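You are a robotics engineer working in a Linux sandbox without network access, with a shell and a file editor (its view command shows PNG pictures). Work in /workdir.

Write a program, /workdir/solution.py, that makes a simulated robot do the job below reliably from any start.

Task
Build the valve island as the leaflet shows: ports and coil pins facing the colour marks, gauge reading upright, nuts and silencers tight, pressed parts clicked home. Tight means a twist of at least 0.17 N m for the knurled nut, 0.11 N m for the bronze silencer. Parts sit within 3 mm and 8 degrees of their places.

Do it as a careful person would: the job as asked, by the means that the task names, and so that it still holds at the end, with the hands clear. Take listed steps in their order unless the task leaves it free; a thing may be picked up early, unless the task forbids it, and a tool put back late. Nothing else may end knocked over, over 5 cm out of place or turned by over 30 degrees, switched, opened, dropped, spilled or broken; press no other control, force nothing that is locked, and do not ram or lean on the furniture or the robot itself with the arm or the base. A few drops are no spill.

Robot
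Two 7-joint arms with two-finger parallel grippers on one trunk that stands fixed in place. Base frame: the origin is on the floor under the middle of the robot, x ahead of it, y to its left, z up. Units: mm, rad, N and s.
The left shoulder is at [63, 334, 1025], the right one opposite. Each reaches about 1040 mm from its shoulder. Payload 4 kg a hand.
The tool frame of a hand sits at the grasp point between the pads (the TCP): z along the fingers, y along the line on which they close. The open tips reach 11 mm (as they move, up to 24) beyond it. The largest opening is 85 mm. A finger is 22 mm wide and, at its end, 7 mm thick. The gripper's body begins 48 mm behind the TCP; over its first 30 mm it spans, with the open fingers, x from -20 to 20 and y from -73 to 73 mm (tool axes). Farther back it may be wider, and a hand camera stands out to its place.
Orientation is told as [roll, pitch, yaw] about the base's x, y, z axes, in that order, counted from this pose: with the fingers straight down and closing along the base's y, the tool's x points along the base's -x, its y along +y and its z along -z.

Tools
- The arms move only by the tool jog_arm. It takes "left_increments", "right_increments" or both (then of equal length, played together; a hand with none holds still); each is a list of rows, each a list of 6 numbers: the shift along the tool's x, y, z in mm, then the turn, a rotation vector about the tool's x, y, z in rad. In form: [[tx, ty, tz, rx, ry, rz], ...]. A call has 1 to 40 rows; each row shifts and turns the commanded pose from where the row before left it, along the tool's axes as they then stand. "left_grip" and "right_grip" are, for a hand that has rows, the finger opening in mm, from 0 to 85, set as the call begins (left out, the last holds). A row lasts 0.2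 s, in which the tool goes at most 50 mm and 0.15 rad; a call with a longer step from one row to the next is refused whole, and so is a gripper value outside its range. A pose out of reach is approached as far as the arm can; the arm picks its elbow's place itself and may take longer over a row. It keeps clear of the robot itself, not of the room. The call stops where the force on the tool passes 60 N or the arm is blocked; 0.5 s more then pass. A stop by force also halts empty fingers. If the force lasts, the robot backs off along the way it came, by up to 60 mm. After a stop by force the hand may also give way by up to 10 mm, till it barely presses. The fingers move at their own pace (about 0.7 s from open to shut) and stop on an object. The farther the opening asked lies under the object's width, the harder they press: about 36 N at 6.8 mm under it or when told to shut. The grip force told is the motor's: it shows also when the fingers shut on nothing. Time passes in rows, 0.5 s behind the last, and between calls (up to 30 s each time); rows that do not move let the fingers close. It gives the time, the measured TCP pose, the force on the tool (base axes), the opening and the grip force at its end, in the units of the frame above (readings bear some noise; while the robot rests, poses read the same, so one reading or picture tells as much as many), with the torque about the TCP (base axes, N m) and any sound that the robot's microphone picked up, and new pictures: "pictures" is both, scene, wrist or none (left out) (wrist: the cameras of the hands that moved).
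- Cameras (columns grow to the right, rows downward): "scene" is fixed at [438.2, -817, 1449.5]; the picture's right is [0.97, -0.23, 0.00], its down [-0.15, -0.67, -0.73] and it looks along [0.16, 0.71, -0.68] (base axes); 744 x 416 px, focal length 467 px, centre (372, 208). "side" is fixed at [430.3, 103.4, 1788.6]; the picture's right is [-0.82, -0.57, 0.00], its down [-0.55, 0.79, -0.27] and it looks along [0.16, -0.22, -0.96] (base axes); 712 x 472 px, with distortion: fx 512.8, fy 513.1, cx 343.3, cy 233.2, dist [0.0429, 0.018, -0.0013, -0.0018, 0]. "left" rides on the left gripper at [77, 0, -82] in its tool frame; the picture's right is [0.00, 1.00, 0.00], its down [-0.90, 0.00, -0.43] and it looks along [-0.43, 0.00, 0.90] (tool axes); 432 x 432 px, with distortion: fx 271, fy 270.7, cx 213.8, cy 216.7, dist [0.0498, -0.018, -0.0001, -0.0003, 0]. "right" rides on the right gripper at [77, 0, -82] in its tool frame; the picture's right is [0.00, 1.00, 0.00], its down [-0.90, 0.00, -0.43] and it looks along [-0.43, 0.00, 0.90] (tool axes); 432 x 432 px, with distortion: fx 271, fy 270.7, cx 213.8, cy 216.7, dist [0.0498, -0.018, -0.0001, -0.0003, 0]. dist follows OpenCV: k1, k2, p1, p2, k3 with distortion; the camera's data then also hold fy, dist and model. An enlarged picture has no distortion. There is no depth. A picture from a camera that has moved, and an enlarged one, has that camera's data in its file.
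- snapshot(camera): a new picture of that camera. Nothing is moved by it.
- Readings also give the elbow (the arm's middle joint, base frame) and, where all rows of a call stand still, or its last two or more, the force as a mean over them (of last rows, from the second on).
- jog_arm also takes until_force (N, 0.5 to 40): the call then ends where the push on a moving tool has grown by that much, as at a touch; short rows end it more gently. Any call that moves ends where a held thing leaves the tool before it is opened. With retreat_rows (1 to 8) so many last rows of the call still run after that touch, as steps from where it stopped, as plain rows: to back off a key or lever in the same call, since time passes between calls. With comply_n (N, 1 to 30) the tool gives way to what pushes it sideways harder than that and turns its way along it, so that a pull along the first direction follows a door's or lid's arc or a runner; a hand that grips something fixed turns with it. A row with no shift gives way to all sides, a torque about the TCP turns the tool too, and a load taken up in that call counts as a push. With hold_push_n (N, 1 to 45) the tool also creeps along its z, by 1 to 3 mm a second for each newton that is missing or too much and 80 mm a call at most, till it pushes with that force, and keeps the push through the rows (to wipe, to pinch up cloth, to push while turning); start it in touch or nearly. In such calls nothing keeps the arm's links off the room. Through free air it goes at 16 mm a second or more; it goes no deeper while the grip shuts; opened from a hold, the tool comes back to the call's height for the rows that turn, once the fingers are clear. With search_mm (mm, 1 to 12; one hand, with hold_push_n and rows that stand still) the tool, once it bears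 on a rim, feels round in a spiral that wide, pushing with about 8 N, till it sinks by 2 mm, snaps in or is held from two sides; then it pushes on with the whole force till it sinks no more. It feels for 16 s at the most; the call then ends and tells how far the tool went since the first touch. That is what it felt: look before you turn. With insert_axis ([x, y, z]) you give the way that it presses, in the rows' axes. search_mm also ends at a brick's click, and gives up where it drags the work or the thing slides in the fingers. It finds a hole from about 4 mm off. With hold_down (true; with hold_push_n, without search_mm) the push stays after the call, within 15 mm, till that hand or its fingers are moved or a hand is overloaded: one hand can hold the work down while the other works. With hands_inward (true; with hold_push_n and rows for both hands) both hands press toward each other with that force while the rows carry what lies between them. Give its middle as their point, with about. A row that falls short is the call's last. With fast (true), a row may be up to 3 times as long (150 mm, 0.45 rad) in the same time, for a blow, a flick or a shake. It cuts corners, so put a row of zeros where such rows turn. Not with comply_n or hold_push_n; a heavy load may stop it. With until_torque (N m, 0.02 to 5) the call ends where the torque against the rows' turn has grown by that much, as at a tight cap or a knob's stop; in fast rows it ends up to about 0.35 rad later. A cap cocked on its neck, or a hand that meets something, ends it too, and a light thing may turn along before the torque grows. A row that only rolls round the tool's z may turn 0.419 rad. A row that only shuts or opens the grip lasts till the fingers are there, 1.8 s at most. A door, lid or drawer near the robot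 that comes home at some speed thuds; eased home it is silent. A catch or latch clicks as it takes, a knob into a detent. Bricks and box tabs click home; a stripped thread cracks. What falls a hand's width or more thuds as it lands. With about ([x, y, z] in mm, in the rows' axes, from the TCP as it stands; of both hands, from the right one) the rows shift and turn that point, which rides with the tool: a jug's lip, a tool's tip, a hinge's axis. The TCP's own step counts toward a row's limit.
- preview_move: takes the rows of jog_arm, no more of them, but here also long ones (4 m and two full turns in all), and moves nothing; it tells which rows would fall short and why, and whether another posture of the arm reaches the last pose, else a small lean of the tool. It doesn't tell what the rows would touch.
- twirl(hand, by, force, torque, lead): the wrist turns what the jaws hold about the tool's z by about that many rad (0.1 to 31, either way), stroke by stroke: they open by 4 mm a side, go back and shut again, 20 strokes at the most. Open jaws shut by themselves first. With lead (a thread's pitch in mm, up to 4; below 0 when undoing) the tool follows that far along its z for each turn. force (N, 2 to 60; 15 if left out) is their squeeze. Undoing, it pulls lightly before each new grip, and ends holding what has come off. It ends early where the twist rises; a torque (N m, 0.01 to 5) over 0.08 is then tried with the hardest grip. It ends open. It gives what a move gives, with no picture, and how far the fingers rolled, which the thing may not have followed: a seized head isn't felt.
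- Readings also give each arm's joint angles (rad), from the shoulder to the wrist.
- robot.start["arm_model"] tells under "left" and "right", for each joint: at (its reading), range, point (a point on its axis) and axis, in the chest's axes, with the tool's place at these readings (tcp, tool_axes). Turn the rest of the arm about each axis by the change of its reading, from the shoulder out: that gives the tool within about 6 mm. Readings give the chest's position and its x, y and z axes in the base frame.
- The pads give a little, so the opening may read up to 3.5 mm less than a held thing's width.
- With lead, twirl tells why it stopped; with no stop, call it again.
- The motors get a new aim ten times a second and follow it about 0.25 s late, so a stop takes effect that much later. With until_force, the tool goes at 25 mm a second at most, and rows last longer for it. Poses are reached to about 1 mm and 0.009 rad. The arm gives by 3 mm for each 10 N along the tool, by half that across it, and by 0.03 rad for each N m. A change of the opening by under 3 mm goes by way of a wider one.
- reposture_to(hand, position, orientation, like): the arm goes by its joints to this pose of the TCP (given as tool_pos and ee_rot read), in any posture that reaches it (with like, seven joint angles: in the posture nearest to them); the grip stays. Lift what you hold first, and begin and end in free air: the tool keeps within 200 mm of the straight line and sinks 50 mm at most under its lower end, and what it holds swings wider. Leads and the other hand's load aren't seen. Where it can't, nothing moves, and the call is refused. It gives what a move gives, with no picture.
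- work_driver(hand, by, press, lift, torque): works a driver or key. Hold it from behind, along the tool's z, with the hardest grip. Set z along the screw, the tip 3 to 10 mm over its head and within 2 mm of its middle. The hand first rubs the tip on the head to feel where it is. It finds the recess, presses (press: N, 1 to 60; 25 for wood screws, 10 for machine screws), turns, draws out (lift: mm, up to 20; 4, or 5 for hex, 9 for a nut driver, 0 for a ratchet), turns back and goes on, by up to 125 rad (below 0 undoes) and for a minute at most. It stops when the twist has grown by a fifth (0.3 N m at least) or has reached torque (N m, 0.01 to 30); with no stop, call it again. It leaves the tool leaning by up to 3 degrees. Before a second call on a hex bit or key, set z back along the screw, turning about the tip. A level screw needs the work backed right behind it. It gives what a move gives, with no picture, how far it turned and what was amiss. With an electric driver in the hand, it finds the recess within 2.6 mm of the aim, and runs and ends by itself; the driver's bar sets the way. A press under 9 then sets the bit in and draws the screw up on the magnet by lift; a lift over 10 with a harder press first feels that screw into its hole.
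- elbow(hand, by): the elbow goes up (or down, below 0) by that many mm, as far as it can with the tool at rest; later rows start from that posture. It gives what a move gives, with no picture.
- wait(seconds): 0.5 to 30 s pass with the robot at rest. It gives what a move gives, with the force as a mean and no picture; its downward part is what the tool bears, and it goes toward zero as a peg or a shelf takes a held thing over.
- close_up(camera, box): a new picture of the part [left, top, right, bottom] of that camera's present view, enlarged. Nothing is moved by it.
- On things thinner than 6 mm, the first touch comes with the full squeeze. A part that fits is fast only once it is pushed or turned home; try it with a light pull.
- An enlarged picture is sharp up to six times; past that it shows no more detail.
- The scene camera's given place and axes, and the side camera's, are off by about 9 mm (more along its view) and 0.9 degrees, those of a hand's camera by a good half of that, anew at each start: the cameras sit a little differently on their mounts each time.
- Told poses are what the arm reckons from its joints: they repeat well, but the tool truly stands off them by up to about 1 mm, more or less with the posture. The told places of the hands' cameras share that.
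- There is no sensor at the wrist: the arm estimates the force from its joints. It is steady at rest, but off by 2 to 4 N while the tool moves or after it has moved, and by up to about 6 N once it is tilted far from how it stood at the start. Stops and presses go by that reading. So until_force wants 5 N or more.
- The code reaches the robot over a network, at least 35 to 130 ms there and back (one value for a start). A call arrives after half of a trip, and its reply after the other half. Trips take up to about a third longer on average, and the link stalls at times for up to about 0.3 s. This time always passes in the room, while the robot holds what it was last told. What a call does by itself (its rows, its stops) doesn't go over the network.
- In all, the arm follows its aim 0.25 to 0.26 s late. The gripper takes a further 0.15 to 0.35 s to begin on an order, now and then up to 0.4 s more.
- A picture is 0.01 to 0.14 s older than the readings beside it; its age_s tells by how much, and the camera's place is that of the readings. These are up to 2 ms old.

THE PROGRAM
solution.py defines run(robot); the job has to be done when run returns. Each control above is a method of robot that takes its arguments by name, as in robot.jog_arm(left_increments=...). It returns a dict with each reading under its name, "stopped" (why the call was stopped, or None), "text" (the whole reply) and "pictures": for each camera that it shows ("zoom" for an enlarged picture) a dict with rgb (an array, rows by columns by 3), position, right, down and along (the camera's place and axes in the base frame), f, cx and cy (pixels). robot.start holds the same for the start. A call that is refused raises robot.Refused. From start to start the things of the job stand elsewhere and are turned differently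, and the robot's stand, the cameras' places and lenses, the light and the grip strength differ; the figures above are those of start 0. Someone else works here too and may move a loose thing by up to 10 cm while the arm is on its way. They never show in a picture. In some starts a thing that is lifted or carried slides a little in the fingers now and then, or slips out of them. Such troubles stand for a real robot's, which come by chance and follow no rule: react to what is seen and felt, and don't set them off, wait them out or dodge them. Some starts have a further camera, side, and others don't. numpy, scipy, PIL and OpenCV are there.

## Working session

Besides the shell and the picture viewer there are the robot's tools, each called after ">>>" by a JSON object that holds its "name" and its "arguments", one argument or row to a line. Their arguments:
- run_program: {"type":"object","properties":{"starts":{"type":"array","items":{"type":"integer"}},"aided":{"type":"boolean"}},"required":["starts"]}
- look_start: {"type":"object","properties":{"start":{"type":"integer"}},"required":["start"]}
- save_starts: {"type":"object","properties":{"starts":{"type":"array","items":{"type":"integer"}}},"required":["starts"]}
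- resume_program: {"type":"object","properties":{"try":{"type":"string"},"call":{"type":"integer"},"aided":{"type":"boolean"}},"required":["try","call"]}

Start 0 reads:
clock: 0.0
left_tool_pos: [375.4, 22.7, 1027.4]
left_ee_rot: [-0.002, 0.0, 0.0]
left_contact_force: [0.0, 0.0, 0.0]
left_moment: [0.0, 0.0, 0.0]
left_width: 85.1
left_finger_force: 0.2
left_joint angles: [0.709, 0.337, -0.084, 1.51, 0.028, 1.295, 2.346]
left_elbow: [169.0, 243.9, 1422.1]
right_tool_pos: [450.1, -305.4, 1051.6]
right_ee_rot: [0.0, -0.002, 0.0]
right_contact_force: [0.0, 0.0, 0.0]
right_moment: [0.0, 0.0, 0.0]
right_width: 85.1
right_finger_force: 0.0
right_joint angles: [-0.826, 0.637, -1.536, 1.583, 0.639, 1.539, 2.416]
right_elbow: [218.2, -518.1, 1366.9]
chest position: [-0.0, 0.2, 1024.8]
chest axes: [[1.0, 0.0, 0.0], [0.0, 1.0, 0.0], [0.0, 0.0, 1.0]]
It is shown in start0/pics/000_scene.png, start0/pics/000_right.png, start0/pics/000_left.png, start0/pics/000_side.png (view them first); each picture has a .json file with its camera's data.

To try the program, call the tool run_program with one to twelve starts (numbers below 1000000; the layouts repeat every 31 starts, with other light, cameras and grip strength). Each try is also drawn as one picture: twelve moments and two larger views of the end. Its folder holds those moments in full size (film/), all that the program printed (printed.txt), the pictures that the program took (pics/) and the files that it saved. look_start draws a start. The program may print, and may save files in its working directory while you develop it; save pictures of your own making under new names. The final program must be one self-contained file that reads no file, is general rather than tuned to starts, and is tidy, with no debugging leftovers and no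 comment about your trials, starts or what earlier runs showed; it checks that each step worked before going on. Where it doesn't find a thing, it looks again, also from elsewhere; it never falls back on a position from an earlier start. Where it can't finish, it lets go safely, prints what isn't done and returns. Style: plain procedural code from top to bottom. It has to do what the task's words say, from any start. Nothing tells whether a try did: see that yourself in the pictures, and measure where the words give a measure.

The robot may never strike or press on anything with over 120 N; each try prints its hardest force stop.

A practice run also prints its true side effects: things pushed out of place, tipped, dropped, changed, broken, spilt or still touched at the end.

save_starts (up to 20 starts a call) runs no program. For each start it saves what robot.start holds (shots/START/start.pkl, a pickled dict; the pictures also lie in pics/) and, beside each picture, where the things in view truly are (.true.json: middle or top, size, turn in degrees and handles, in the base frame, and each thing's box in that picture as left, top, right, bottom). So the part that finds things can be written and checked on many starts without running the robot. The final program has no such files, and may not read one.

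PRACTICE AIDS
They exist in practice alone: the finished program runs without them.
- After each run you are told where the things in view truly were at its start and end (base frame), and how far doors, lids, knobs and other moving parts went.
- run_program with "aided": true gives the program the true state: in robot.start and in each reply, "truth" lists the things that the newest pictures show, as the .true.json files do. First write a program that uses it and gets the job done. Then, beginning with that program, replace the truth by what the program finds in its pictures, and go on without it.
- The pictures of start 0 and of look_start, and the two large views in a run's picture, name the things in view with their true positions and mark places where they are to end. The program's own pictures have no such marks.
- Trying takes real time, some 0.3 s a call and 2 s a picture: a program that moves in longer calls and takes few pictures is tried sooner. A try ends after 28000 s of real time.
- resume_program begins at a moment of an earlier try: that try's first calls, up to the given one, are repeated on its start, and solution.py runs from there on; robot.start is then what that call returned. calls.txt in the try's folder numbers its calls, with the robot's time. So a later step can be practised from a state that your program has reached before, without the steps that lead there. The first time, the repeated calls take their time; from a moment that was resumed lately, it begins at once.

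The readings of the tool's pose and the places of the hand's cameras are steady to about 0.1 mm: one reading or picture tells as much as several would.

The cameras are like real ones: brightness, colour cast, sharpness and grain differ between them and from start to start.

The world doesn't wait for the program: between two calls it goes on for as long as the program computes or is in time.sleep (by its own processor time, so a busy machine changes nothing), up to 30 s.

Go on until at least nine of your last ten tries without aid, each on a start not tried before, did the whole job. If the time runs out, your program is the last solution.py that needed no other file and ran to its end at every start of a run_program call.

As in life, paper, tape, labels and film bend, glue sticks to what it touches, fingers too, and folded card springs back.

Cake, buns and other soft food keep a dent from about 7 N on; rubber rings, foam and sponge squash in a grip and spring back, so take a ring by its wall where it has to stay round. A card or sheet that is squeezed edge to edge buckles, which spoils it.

```bash
cd /workdir; ls -laR . | head -50; nproc; free -g; python3 -c "import cv2, scipy, numpy; print(cv2.__version__, scipy.__version__, numpy.__version__)"; for f in start0/pics/*.json; do echo $f; cat $f; echo; done
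```

```text
.:
total 16
drwxr-xr-x  4 agent agent 4096 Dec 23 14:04 .
drwxr-xr-x 22 root  root  4096 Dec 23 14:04 ..
drwxr-xr-x  2 agent agent 4096 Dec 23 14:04 pics
drwxr-xr-x  3 agent agent 4096 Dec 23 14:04 start0

./pics:
total 8
drwxr-xr-x 2 agent agent 4096 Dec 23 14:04 .
drwxr-xr-x 4 agent agent 4096 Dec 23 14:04 ..

./start0:
total 12
drwxr-xr-x 3 agent agent 4096 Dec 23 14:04 .
drwxr-xr-x 4 agent agent 4096 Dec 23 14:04 ..
drwxr-xr-x 2 agent agent 4096 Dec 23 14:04 pics

./start0/pics:
total 1352
drwxr-xr-x 2 agent agent   4096 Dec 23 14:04 .
drwxr-xr-x 3 agent agent   4096 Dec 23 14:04 ..
-rw-r--r-- 1 agent agent    272 Jan  1  1970 000_left.json
-rw-r--r-- 1 agent agent 237070 Jan  1  1970 000_left.png
-rw-r--r-- 1 agent agent    275 Jan  1  1970 000_right.json
-rw-r--r-- 1 agent agent 230726 Jan  1  1970 000_right.png
-rw-r--r-- 1 agent agent    196 Jan  1  1970 000_scene.json
-rw-r--r-- 1 agent agent 427932 Jan  1  1970 000_scene.png
-rw-r--r-- 1 agent agent    275 Jan  1  1970 000_side.json
-rw-r--r-- 1 agent agent 456037 Jan  1  1970 000_side.png
2
               total        used        free      shared  buff/cache   available
Mem:               3           0           3           0           0           3
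Swap:              0           0           0
4.12.0 1.16.1 2.3.5
start0/pics/000_left.json
{"position": [298.1, 22.8, 1109.3], "right": [0.0002, 1.0, -0.0015], "down": [0.9031, 0.0005, 0.4296], "along": [0.4296, -0.0015, -0.9031], "f": 271.0, "cx": 213.8, "cy": 216.7, "fy": 270.7, "dist": [0.0498, -0.018, -0.0001, -0.0003, 0], "model": "radial", "age_s": 0.053}
start0/pics/000_right.json
{"position": [372.8, -305.6, 1132.9], "right": [0.0013, 1.0, -0.0006], "down": [0.9021, -0.0009, 0.4315], "along": [0.4315, -0.0011, -0.9021], "f": 271.0, "cx": 213.8, "cy": 216.7, "fy": 270.7, "dist": [0.0498, -0.018, -0.0001, -0.0003, 0], "model": "radial", "age_s": 0.023}
start0/pics/000_scene.json
{"position": [438.2, -817.0, 1449.5], "right": [0.9743, -0.2254, 0.0], "down": [-0.1539, -0.6652, -0.7306], "along": [0.1647, 0.7118, -0.6828], "f": 467.0, "cx": 372.0, "cy": 208.0, "age_s": 0.04}
start0/pics/000_side.json
{"position": [430.3, 103.4, 1788.6], "right": [-0.8194, -0.5733, 0.0], "down": [-0.5514, 0.7881, -0.2735], "along": [0.1568, -0.2241, -0.9619], "f": 512.8, "cx": 343.3, "cy": 233.2, "fy": 513.1, "dist": [0.0429, 0.018, -0.0013, -0.0018, 0], "model": "radial", "age_s": 0.031}
```

View /workdir/start0/pics/000_scene.png

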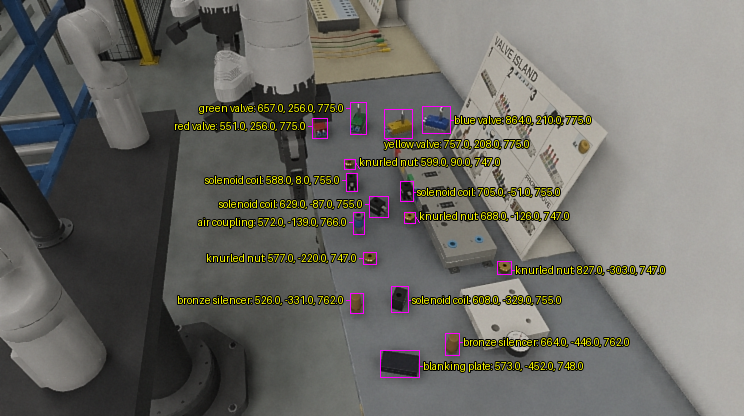

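View /workdir/start0/pics/000_right.png

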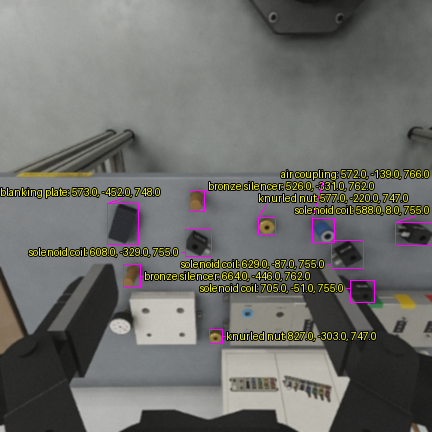

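View /workdir/start0/pics/000_left.png

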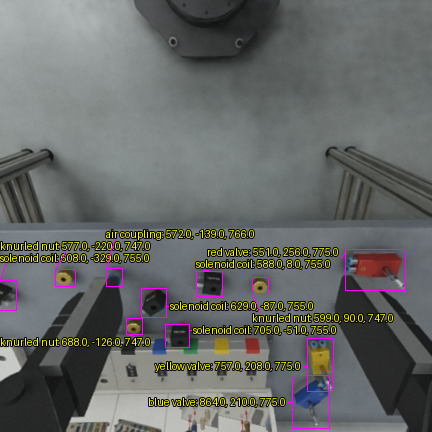

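View /workdir/start0/pics/000_side.png

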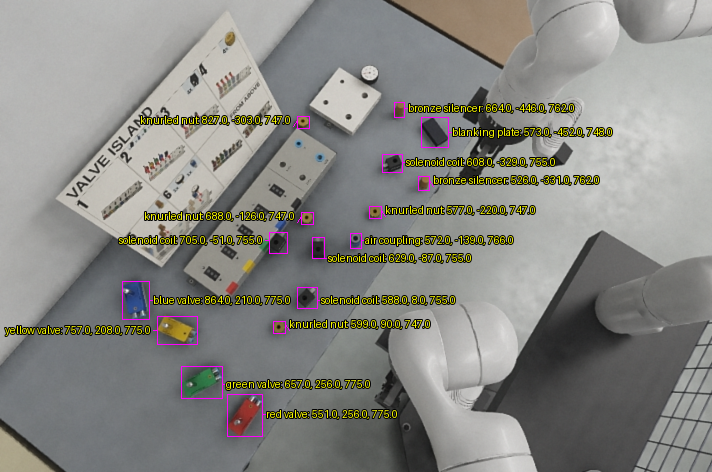

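```bash
cd /workdir; cat > solution.py <<'EOF'
import numpy as np
from PIL import Image
def run(robot):
    s = robot.start
    for k,v in s.items():
        if k!='pictures': print(k, repr(v)[:3000])
    print([m for m in dir(robot) if not m.startswith('_')])
    for i,(c,b) in enumerate([('scene',[460,25,615,265]),('side',[50,5,290,270]),('side',[170,120,345,310]),('side',[295,50,460,200]),('scene',[390,140,570,370]),('scene',[300,90,460,240])]):
        r = robot.close_up(camera=c, box=b)
        print(r['text'])
        print({k:v for k,v in r['pictures']['zoom'].items() if k!='rgb'}, r['pictures']['zoom']['rgb'].shape)
EOF
```

```text
(no output)
```

>>> {"name": "run_program", "arguments": {
  "starts": [0],
  "aided": true
}}

```text
start 0: the program ran to its end; ended at 1 s after 6 calls; force stops 0; side effects: none; picture: runs/001_start0/film.png
truly, at the start (base frame, mm): solenoid coil middle [629.0, -87.0, 755.0], turned 36.0 degrees; solenoid coil middle [588.0, 8.0, 755.0], turned -8.0 degrees; solenoid coil middle [705.0, -51.0, 755.0], turned 1.0 degrees; solenoid coil middle [608.0, -329.0, 755.0], turned 146.0 degrees; red valve middle [551.0, 256.0, 775.0], turned 1.0 degrees; knurled nut middle [599.0, 90.0, 747.0], turned -144.0 degrees; yellow valve middle [757.0, 208.0, 775.0], turned -78.0 degrees; knurled nut middle [827.0, -303.0, 747.0], turned 104.0 degrees; green valve middle [657.0, 256.0, 775.0], turned -27.0 degrees; knurled nut middle [577.0, -220.0, 747.0], turned -6.0 degrees; blue valve middle [864.0, 210.0, 775.0], turned -128.0 degrees; knurled nut middle [688.0, -126.0, 747.0], turned -78.0 degrees; blanking plate middle [573.0, -452.0, 748.0], turned 67.0 degrees; bronze silencer middle [664.0, -446.0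, 762.0], turned 87.0 degrees; bronze silencer middle [526.0, -331.0, 762.0], turned 21.0 degrees; air coupling middle [572.0, -139.0, 766.0], turned -69.0 degrees
truly, at the end (base frame, mm): solenoid coil middle [629.0, -87.0, 755.0], turned 36.0 degrees; solenoid coil middle [588.0, 8.0, 755.0], turned -8.0 degrees; solenoid coil middle [705.0, -51.0, 755.0], turned 1.0 degrees; solenoid coil middle [608.0, -329.0, 755.0], turned 146.0 degrees; red valve middle [551.0, 256.0, 775.0], turned 1.0 degrees; knurled nut middle [599.0, 90.0, 747.0], turned -144.0 degrees; yellow valve middle [757.0, 208.0, 775.0], turned -78.0 degrees; knurled nut middle [827.0, -303.0, 747.0], turned 104.0 degrees; green valve middle [657.0, 256.0, 775.0], turned -27.0 degrees; knurled nut middle [577.0, -220.0, 747.0], turned -6.0 degrees; blue valve middle [864.0, 210.0, 775.0], turned -128.0 degrees; knurled nut middle [688.0, -126.0, 747.0], turned -78.0 degrees; blanking plate middle [573.0, -452.0, 748.0], turned 67.0 degrees; bronze silencer middle [664.0, -446.0, 762.0], turned 87.0 degrees; bronze silencer middle [526.0, -331.0, 762.0], turned 21.0 degrees; air coupling middle [572.0, -139.0, 766.0], turned -69.0 degrees
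9, 1.53955, 2.41501], 'range': [[-3.05433, 3.05433], [-2.19911, 2.19911], [-3.05433, 3.05433], [0.03491, 2.53073], [-3.05433, 3.05433], [-2.04204, 2.04204], [-3.05433, 3.05433]], 'point': [[60.0, -330.0, -128.4], [56.1, -333.6, 0.0], [136.4, -430.0, 169.0], [218.0, -518.0, 341.9], [370.6, -375.8, 339.4], [449.7, -305.4, 336.2], [449.8, -305.3, 168.8]], 'axis': [[0.0, 0.0, 1.0], [0.7344, 0.6787, 0.0], [-0.404, 0.4372, -0.8035], [-0.52, 0.6129, 0.5949], [-0.7477, -0.6634, 0.03], [-0.6637, 0.748, -0.0012], [-0.0018, 0.0001, 1.0]], 'slides': [False, False, False, False, False, False, False], 'tcp': [450.1, -305.3, 26.7], 'tool_axes': [[-1.0, 0.0008, -0.0018], [0.0008, 1.0, -0.0001], [0.0018, -0.0001, -1.0]]}}
['Refused', 'start']
1.73 times; it has an f, cx and cy of its own
{'position': array([ 438.2, -817. , 1449.5]), 'right': array([ 0.9743, -0.2254,  0.    ]), 'down': array([-0.1539, -0.6652, -0.7306]), 'along': array([ 0.1647,  0.7118, -0.6828]), 'f': 809.4, 'cx': 99.2, 'cy': 317.2, 'age_s': 0.05} (416, 744, 3)
1.81 times; it has an f, cx and cy of its own
{'position': array([ 430.3,  103.4, 1788.6]), 'right': array([-0.8194, -0.5733,  0.    ]), 'down': array([-0.5514,  0.7881, -0.2735]), 'along': array([ 0.1568, -0.2241, -0.9619]), 'f': 928.3, 'cx': 658.3, 'cy': 408.0, 'age_s': 0.037} (475, 712, 3)
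2.50 times; it has an f, cx and cy of its own
{'position': array([ 430.3,  103.4, 1788.6]), 'right': array([-0.8194, -0.5733,  0.    ]), 'down': array([-0.5514,  0.7881, -0.2735]), 'along': array([ 0.1568, -0.2241, -0.9619]), 'f': 1284.2, 'cx': 569.3, 'cy': 282.4, 'age_s': 0.044} (475, 712, 3)
3.19 times; it has an f, cx and cy of its own
{'position': array([ 430.3,  103.4, 1788.6]), 'right': array([-0.8194, -0.5733,  0.    ]), 'down': array([-0.5514,  0.7881, -0.2735]), 'along': array([ 0.1568, -0.2241, -0.9619]), 'f': 1637.3, 'cx': 246.9, 'cy': 580.2, 'age_s': 0.04} (475, 712, 3)
1.81 times; it has an f, cx and cy of its own
{'position': array([ 438.2, -817. , 1449.5]), 'right': array([ 0.9743, -0.2254,  0.    ]), 'down': array([-0.1539, -0.6652, -0.7306]), 'along': array([ 0.1647,  0.7118, -0.6828]), 'f': 844.6, 'cx': 176.7, 'cy': 123.0, 'age_s': 0.045} (416, 744, 3)
2.77 times; it has an f, cx and cy of its own
{'position': array([ 438.2, -817. , 1449.5]), 'right': array([ 0.9743, -0.2254,  0.    ]), 'down': array([-0.1539, -0.6652, -0.7306]), 'along': array([ 0.1647,  0.7118, -0.6828]), 'f': 1295.0, 'cx': 349.8, 'cy': 327.3, 'age_s': 0.042} (416, 744, 3)
```

>>> {"name": "save_starts", "arguments": {
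  "starts": [0,1,2,3,4,5,6,7,8,9,10,11,12,13,14,15]
}}

```text
shots/0: start.pkl, pics/000_scene.true.json, pics/000_right.true.json, pics/000_left.true.json, pics/000_side.true.json
shots/1: start.pkl, pics/000_scene.true.json, pics/000_right.true.json, pics/000_left.true.json, pics/000_side.true.json
shots/2: start.pkl, pics/000_scene.true.json, pics/000_right.true.json, pics/000_left.true.json, pics/000_side.true.json
shots/3: start.pkl, pics/000_scene.true.json, pics/000_right.true.json, pics/000_left.true.json, pics/000_side.true.json
shots/4: start.pkl, pics/000_scene.true.json, pics/000_right.true.json, pics/000_left.true.json, pics/000_side.true.json
shots/5: start.pkl, pics/000_scene.true.json, pics/000_right.true.json, pics/000_left.true.json, pics/000_side.true.json
shots/6: start.pkl, pics/000_scene.true.json, pics/000_right.true.json, pics/000_left.true.json, pics/000_side.true.json
shots/7: start.pkl, pics/000_scene.true.json, pics/000_right.true.json, pics/000_left.true.json, pics/000_side.true.json
shots/8: start.pkl, pics/000_scene.true.json, pics/000_right.true.json, pics/000_left.true.json, pics/000_side.true.json
shots/9: start.pkl, pics/000_scene.true.json, pics/000_right.true.json, pics/000_left.true.json, pics/000_side.true.json
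shots/10: start.pkl, pics/000_scene.true.json, pics/000_right.true.json, pics/000_left.true.json, pics/000_side.true.json
shots/11: start.pkl, pics/000_scene.true.json, pics/000_right.true.json, pics/000_left.true.json, pics/000_side.true.json
shots/12: start.pkl, pics/000_scene.true.json, pics/000_right.true.json, pics/000_left.true.json, pics/000_side.true.json
shots/13: start.pkl, pics/000_scene.true.json, pics/000_right.true.json, pics/000_left.true.json, pics/000_side.true.json
shots/14: start.pkl, pics/000_scene.true.json, pics/000_right.true.json, pics/000_left.true.json, pics/000_side.true.json
shots/15: start.pkl, pics/000_scene.true.json, pics/000_right.true.json, pics/000_left.true.json, pics/000_side.true.json
```

```bash
cd /workdir; ls -R runs | head -40; cat runs/001_start0/printed.txt | cut -c1-3500; cat shots/0/pics/000_side.true.json; ls shots/*/pics | head -40
```

```text
runs:
001_start0

runs/001_start0:
calls.txt
film
film.png
pics
printed.txt
solution.py

runs/001_start0/film:
00_0s.png
01_0s.png
02_0s.png
03_0s.png
04_0s.png
05_0s.png
06_1s.png
07_1s.png
08_1s.png
09_1s.png
10_1s.png
11_1s.png

runs/001_start0/pics:
000_left.json
000_left.png
000_right.json
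000_right.png
000_scene.json
000_scene.png
000_side.json
000_side.png
001_zoom.json
001_zoom.png
002_zoom.json
002_zoom.png
003_zoom.json
003_zoom.png
stopped None
text 'clock: 0.0\nleft_tool_pos: [375.4, 22.7, 1027.4]\nleft_ee_rot: [-0.002, 0.0, 0.0]\nleft_contact_force: [0.0, 0.0, 0.0]\nleft_moment: [0.0, 0.0, 0.0]\nleft_width: 85.1\nleft_finger_force: 0.2\nleft_joint angles: [0.709, 0.337, -0.084, 1.51, 0.028, 1.295, 2.346]\nleft_elbow: [169.0, 243.9, 1422.1]\nright_tool_pos: [450.1, -305.4, 1051.6]\nright_ee_rot: [0.0, -0.002, 0.0]\nright_contact_force: [0.0, 0.0, 0.0]\nright_moment: [0.0, 0.0, 0.0]\nright_width: 85.1\nright_finger_force: 0.0\nright_joint angles: [-0.826, 0.637, -1.536, 1.583, 0.639, 1.539, 2.416]\nright_elbow: [218.2, -518.1, 1366.9]\nchest position: [-0.0, 0.2, 1024.8]\nchest axes: [[1.0, 0.0, 0.0], [0.0, 1.0, 0.0], [0.0, 0.0, 1.0]]'
clock 0.0
left_tool_pos [375.4, 22.7, 1027.4]
left_ee_rot [-0.002, 0.0, 0.0]
left_contact_force [0.0, 0.0, 0.0]
left_moment [0.0, 0.0, 0.0]
left_width 85.1
left_finger_force 0.2
left_joint angles [0.709, 0.337, -0.084, 1.51, 0.028, 1.295, 2.346]
left_elbow [169.0, 243.9, 1422.1]
right_tool_pos [450.1, -305.4, 1051.6]
right_ee_rot [0.0, -0.002, 0.0]
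right_contact_force [0.0, 0.0, 0.0]
right_moment [0.0, 0.0, 0.0]
right_width 85.1
right_finger_force 0.0
right_joint angles [-0.826, 0.637, -1.536, 1.583, 0.639, 1.539, 2.416]
right_elbow [218.2, -518.1, 1366.9]
chest position [-0.0, 0.2, 1024.8]
chest axes [[1.0, 0.0, 0.0], [0.0, 1.0, 0.0], [0.0, 0.0, 1.0]]
truth [{'name': 'solenoid coil', 'centre': [629.0, -87.0, 755.0], 'size': [22.0, 38.0, 30.0], 'yaw': 36.0, 'tilt': 0, 'foot_top_z': [740.0, 770.0]}, {'name': 'solenoid coil', 'centre': [588.0, 8.0, 755.0], 'size': [22.0, 38.0, 30.0], 'yaw': -8.0, 'tilt': 0, 'foot_top_z': [740.0, 770.0]}, {'name': 'solenoid coil', 'centre': [705.0, -51.0, 755.0], 'size': [22.0, 38.0, 30.0], 'yaw': 1.0, 'tilt': 0, 'foot_top_z': [740.0, 770.0]}, {'name': 'solenoid coil', 'centre': [608.0, -329.0, 755.0], 'size': [22.0, 38.0, 30.0], 'yaw': 146.0, 'tilt': 0, 'foot_top_z': [740.0, 770.0]}, {'name': 'red valve', 'centre': [551.0, 256.0, 775.0], 'size': [30.0, 68.0, 70.0], 'yaw': 1.0, 'tilt': 0, 'foot_top_z': [740.0, 810.0]}, {'name': 'knurled nut', 'centre': [599.0, 90.0, 747.0], 'size': [25.0, 25.0, 15.0], 'yaw': -144.0, 'tilt': 0, 'foot_top_z': [740.0, 755.0]}, {'name': 'yellow valve', 'centre': [757.0, 208.0, 775.0], 'size': [30.0, 68.0, 70.0], 'yaw': -78.0, 'tilt': 0, 'foot_top_z': [740.0, 810.0]}, {'name': 'knurled nut', 'centre': [827.0, -303.0, 747.0], 'size': [25.0, 25.0, 15.0], 'yaw': 104.0, 'tilt': 0, 'foot_top_z': [740.0, 755.0]}, {'name': 'green valve', 'centre': [657.0, 256.0, 775.0], 'size': [30.0, 68.0, 70.0], 'yaw': -27.0, 'tilt': 0, 'foot_top_z': [740.0, 810.0]}, {'name': 'knurled nut', 'centre': [577.0, -220.0, 747.0], 'size': [25.0, 25.0, 15.0], 'yaw': -6.0, 'tilt': 0, 'foot_top_z': [740.0, 755.0]}, {'name': 'blue valve', 'centre': [864.0, 210.0, 775.0], 'size': [30.0, 68.0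, 70.0], 'yaw': -128.0, 'tilt': 0, 'foot_top_z': [740.0, 810.0]}, {'name': 'knurled nut', 'centre': [688.0, -126.0, 747.0], 'size': [25.0, 25.0, 15.0], 'yaw': -78.0, 'tilt': 0, 'foot_top_z': [740.0, 755.0]}, {'name': 'blanking plate', 'centre': [573.0, -452.0, 748.0], 'size': [30.0, 60.0, 16.0], 'yaw': 67.0, 'tilt': 0, 'foot_top_z': [740.0, 756.0]}, {'name': 'bronze silencer', 'centre': [664.0, -446.0, 762.0], 'size': [20.0, 23.0, 44.0], 'yaw': 87.0, 'tilt': 0, 'foot_top_z': [740.0, 784.0]}, {'name': 'bronze silencer', 'centre': [526.0, -331.0, 762.0], 'size': [20.0, 23.0, 44.0], 'yaw': 21.0, 'tilt': 0, 'foot_top_z': [740.0, 784.0]}, {'name': 'air coupling', 'centre': [572.0, -139.0, 766.0], 'size': [23.0, 23.0, 52.0], 'yaw': -69.0, 'tilt': 0, 'foot_top_z': [740.0, 792.0]}]
arm_model {'left': {'at': [0.70895, 0.3365, -0.08378, 1.51041, 0.02775, 1.29503, 2.34537], 'range': [[-3.05433, 3.05433], [-2.19911, 2.19911], [-3.05433, 3.05433], [0.03491, 2.53073], [-3.05433, 3.05433], [-2.04204, 2.04204], [-3.05433, 3.05433]], 'point': [[60.0, 330.0, -128.4], [63.5, 334.1, 0.0], [120.4, 293.7, 198.6], [168.6, 244.0, 397.3], [304.4, 96.1, 340.9], [375.6, 23.2, 312.2], [375.4, 22.8, 144.7]], 'axis': [[0.0, 0.0, -1.0], [0.6511, 0.759, 0.0], [0.2506, -0.215, 0.9439], [0.7088, 0.7049, -0.0276], [0.6733, -0.6877, -0.2715], [0.7144, 0.6998, -0.001], [-0.0001, -0.0012, -1.0]], 'slides': [False, False, False, False, False, False, False], 'tcp': [375.4, 22.7, 2.7], 'tool_axes': [[-1.0, -0.0005, 0.0001], [-0.0005, 1.0, -0.0012], [-0.0001, -0.0012, -1.0]]}, 'right': {'at': [-0.82484, 0.63757, -1.53659, 1.58284, 0.63879, 1.53955, 2.41501], 'range': [[-3.05433, 3.05433], [-2.19911, 2.19911], [-3.05433, 3.05433], [0.03491, 2.53073], [-3.05433, 3.05433], [-2.04204, 2.04204], [-3.05433, 3.05433]],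 'point': [[60.0, -330.0, -128.4], [56.1, -333.6, 0.0], [136.4, -430.0, 169.0], [218.0, -518.0, 341.9], [370.6, -375.8, 339.4], [449.7, -305.4, 336.2], [449.8, -305.3, 168.8]], 'axis': [[0.0, 0.0, 1.0], [0.7344, 0.6787, 0.0], [-0.404, 0.4372, -0.8035], [-0.52, 0.6129, 0.5949], [-0.7477, -0.6634, 0.03], [-0.6637, 0.748, -0.0012], [-0.0018, 0.0001, 1.0]], 'slides': [False, False, False, False, False, False, False], 'tcp': [450.1, -305.3, 26.7], 'tool_axes': [[-1.0, 0.0008, -0.0018], [0.0008, 1.0, -0.0001], [0.0018, -0.0001, -1.0]]}}
['Refused', 'start']
1.73 times; it has an f, cx and cy of its own
{'position': array([ 438.2, -817. , 1449.5]), 'right': array([ 0.9743, -0.2254,  0.    ]), 'down': array([-0.1539, -0.6652, -0.7306]), 'along': array([ 0.1647,  0.7118, -0.6828]), 'f': 809.4, 'cx': 99.2, 'cy': 317.2, 'age_s': 0.05} (416, 744, 3)
1.81 times; it has an f, cx and cy of its own
{'position': array([ 430.3,  103.4, 1788.6]), 'right': array([-0.8194, -0.5733,  0.    ]), 'down': array([-0.5514,  0.7881, -0.2735]), 'along': array([ 0.1568, -0.2241, -0.9619]), 'f': 928.3, 'cx': 658.3, 'cy': 408.0, 'age_s': 0.037} (475, 712, 3)
2.50 times; it has an f, cx and cy of its own
{'position': array([ 430.3,  103.4, 1788.6]), 'right': array([-0.8194, -0.5733,  0.    ]), 'down': array([-0.5514,  0.7881, -0.2735]), 'along': array([ 0.1568, -0.2241, -0.9619]), 'f': 1284.2, 'cx': 569.3, 'cy': 282.4, 'age_s': 0.044} (475, 712, 3)
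3.19 times; it has an f, cx and cy of its own
{'position': array([ 430.3,  103.4, 1788.6]), 'right': array([-0.8194, -0.5733,  0.    ]), 'down': array([-0.5514,  0.7881, -0.2735]), 'along': array([ 0.1568, -0.2241, -0.9619]), 'f': 1637.3, 'cx': 246.9, 'cy': 580.2, 'age_s': 0.04} (475, 712, 3)
1.81 times; it has an f, cx and cy of its own
{'position': array([ 438.2, -817. , 1449.5]), 'right': array([ 0.9743, -0.2254,  0.    ]), 'down': array([-0.1539, -0.6652, -0.7306]), 'along': array([ 0.1647,  0.7118, -0.6828]), 'f': 844.6, 'cx': 176.7, 'cy': 123.0, 'age_s': 0.045} (416, 744, 3)
2.77 times; it has an f, cx and cy of its own
{'position': array([ 438.2, -817. , 1449.5]), 'right': array([ 0.9743, -0.2254,  0.    ]), 'down': array([-0.1539, -0.6652, -0.7306]), 'along': array([ 0.1647,  0.7118, -0.6828]), 'f': 1295.0, 'cx': 349.8, 'cy': 327.3, 'age_s': 0.042} (416, 744, 3)
{"time_s": 0.0, "things": [{"name": "solenoid coil", "centre": [629.0, -87.0, 755.0], "size": [22.0, 38.0, 30.0], "yaw": 36.0, "tilt": 0, "foot_top_z": [740.0, 770.0], "box": [312, 237, 324, 258]}, {"name": "solenoid coil", "centre": [588.0, 8.0, 755.0], "size": [22.0, 38.0, 30.0], "yaw": -8.0, "tilt": 0, "foot_top_z": [740.0, 770.0], "box": [297, 287, 317, 308]}, {"name": "solenoid coil", "centre": [705.0, -51.0, 755.0], "size": [22.0, 38.0, 30.0], "yaw": 1.0, "tilt": 0, "foot_top_z": [740.0, 770.0], "box": [269, 232, 287, 253]}, {"name": "solenoid coil", "centre": [608.0, -329.0, 755.0], "size": [22.0, 38.0, 30.0], "yaw": 146.0, "tilt": 0, "foot_top_z": [740.0, 770.0], "box": [382, 154, 402, 172]}, {"name": "red valve", "centre": [551.0, 256.0, 775.0], "size": [30.0, 68.0, 70.0], "yaw": 1.0, "tilt": 0, "foot_top_z": [740.0, 810.0], "box": [227, 394, 262, 436]}, {"name": "knurled nut", "centre": [599.0,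 90.0, 747.0], "size": [25.0, 25.0, 15.0], "yaw": -144.0, "tilt": 0, "foot_top_z": [740.0, 755.0], "box": [273, 321, 285, 333]}, {"name": "yellow valve", "centre": [757.0, 208.0, 775.0], "size": [30.0, 68.0, 70.0], "yaw": -78.0, "tilt": 0, "foot_top_z": [740.0, 810.0], "box": [157, 316, 197, 344]}, {"name": "knurled nut", "centre": [827.0, -303.0, 747.0], "size": [25.0, 25.0, 15.0], "yaw": 104.0, "tilt": 0, "foot_top_z": [740.0, 755.0], "box": [297, 116, 309, 128]}, {"name": "green valve", "centre": [657.0, 256.0, 775.0], "size": [30.0, 68.0, 70.0], "yaw": -27.0, "tilt": 0, "foot_top_z": [740.0, 810.0], "box": [181, 366, 222, 398]}, {"name": "knurled nut", "centre": [577.0, -220.0, 747.0], "size": [25.0, 25.0, 15.0], "yaw": -6.0, "tilt": 0, "foot_top_z": [740.0, 755.0], "box": [369, 206, 381, 218]}, {"name": "blue valve", "centre": [864.0, 210.0, 775.0], "size": [30.0, 68.0, 70.0], "yaw": -128.0, "tilt": 0, "foot_top_z": [740.0, 810.0], "box": [122, 281, 149, 319]}, {"name": "knurled nut", "centre": [688.0, -126.0, 747.0], "size": [25.0, 25.0, 15.0], "yaw": -78.0, "tilt": 0, "foot_top_z": [740.0, 755.0], "box": [301, 212, 313, 224]}, {"name": "blanking plate", "centre": [573.0, -452.0, 748.0], "size": [30.0, 60.0, 16.0], "yaw": 67.0, "tilt": 0, "foot_top_z": [740.0, 756.0], "box": [421, 117, 448, 147]}, {"name": "bronze silencer", "centre": [664.0, -446.0, 762.0], "size": [20.0, 23.0, 44.0], "yaw": 87.0, "tilt": 0, "foot_top_z": [740.0, 784.0], "box": [394, 102, 404, 117]}, {"name": "bronze silencer", "centre": [526.0, -331.0, 762.0], "size": [20.0, 23.0, 44.0], "yaw": 21.0, "tilt": 0, "foot_top_z": [740.0, 784.0], "box": [418, 176, 429, 190]}, {"name": "air coupling", "centre": [572.0, -139.0, 766.0], "size": [23.0, 23.0, 52.0], "yaw": -69.0, "tilt": 0, "foot_top_z": [740.0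, 792.0], "box": [350, 233, 361, 248]}]}shots/0/pics:
000_left.json
000_left.png
000_left.true.json
000_right.json
000_right.png
000_right.true.json
000_scene.json
000_scene.png
000_scene.true.json
000_side.json
000_side.png
000_side.true.json

shots/1/pics:
000_left.json
000_left.png
000_left.true.json
000_right.json
000_right.png
000_right.true.json
000_scene.json
000_scene.png
000_scene.true.json
000_side.json
000_side.png
000_side.true.json

shots/10/pics:
000_left.json
000_left.png
000_left.true.json
000_right.json
000_right.png
000_right.true.json
000_scene.json
000_scene.png
000_scene.true.json
000_side.json
000_side.png
```

```bash
cd /workdir; ls runs/001_start0/pics; python3 -c "
from PIL import Image
ims=[Image.open(f'shots/{i}/pics/000_side.png') for i in range(1,7)]
W=max(i.size[0] for i in ims);H=max(i.size[1] for i in ims)
m=Image.new('RGB',(W*2,H*3))
for k,i in enumerate(ims): m.paste(i,((k%2)*W,(k//2)*H))
m.save('pics/m1.png')
"
```

```text
000_left.json
000_left.png
000_right.json
000_right.png
000_scene.json
000_scene.png
000_side.json
000_side.png
001_zoom.json
001_zoom.png
002_zoom.json
002_zoom.png
003_zoom.json
003_zoom.png
004_zoom.json
004_zoom.png
005_zoom.json
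005_zoom.png
006_zoom.json
006_zoom.png
```

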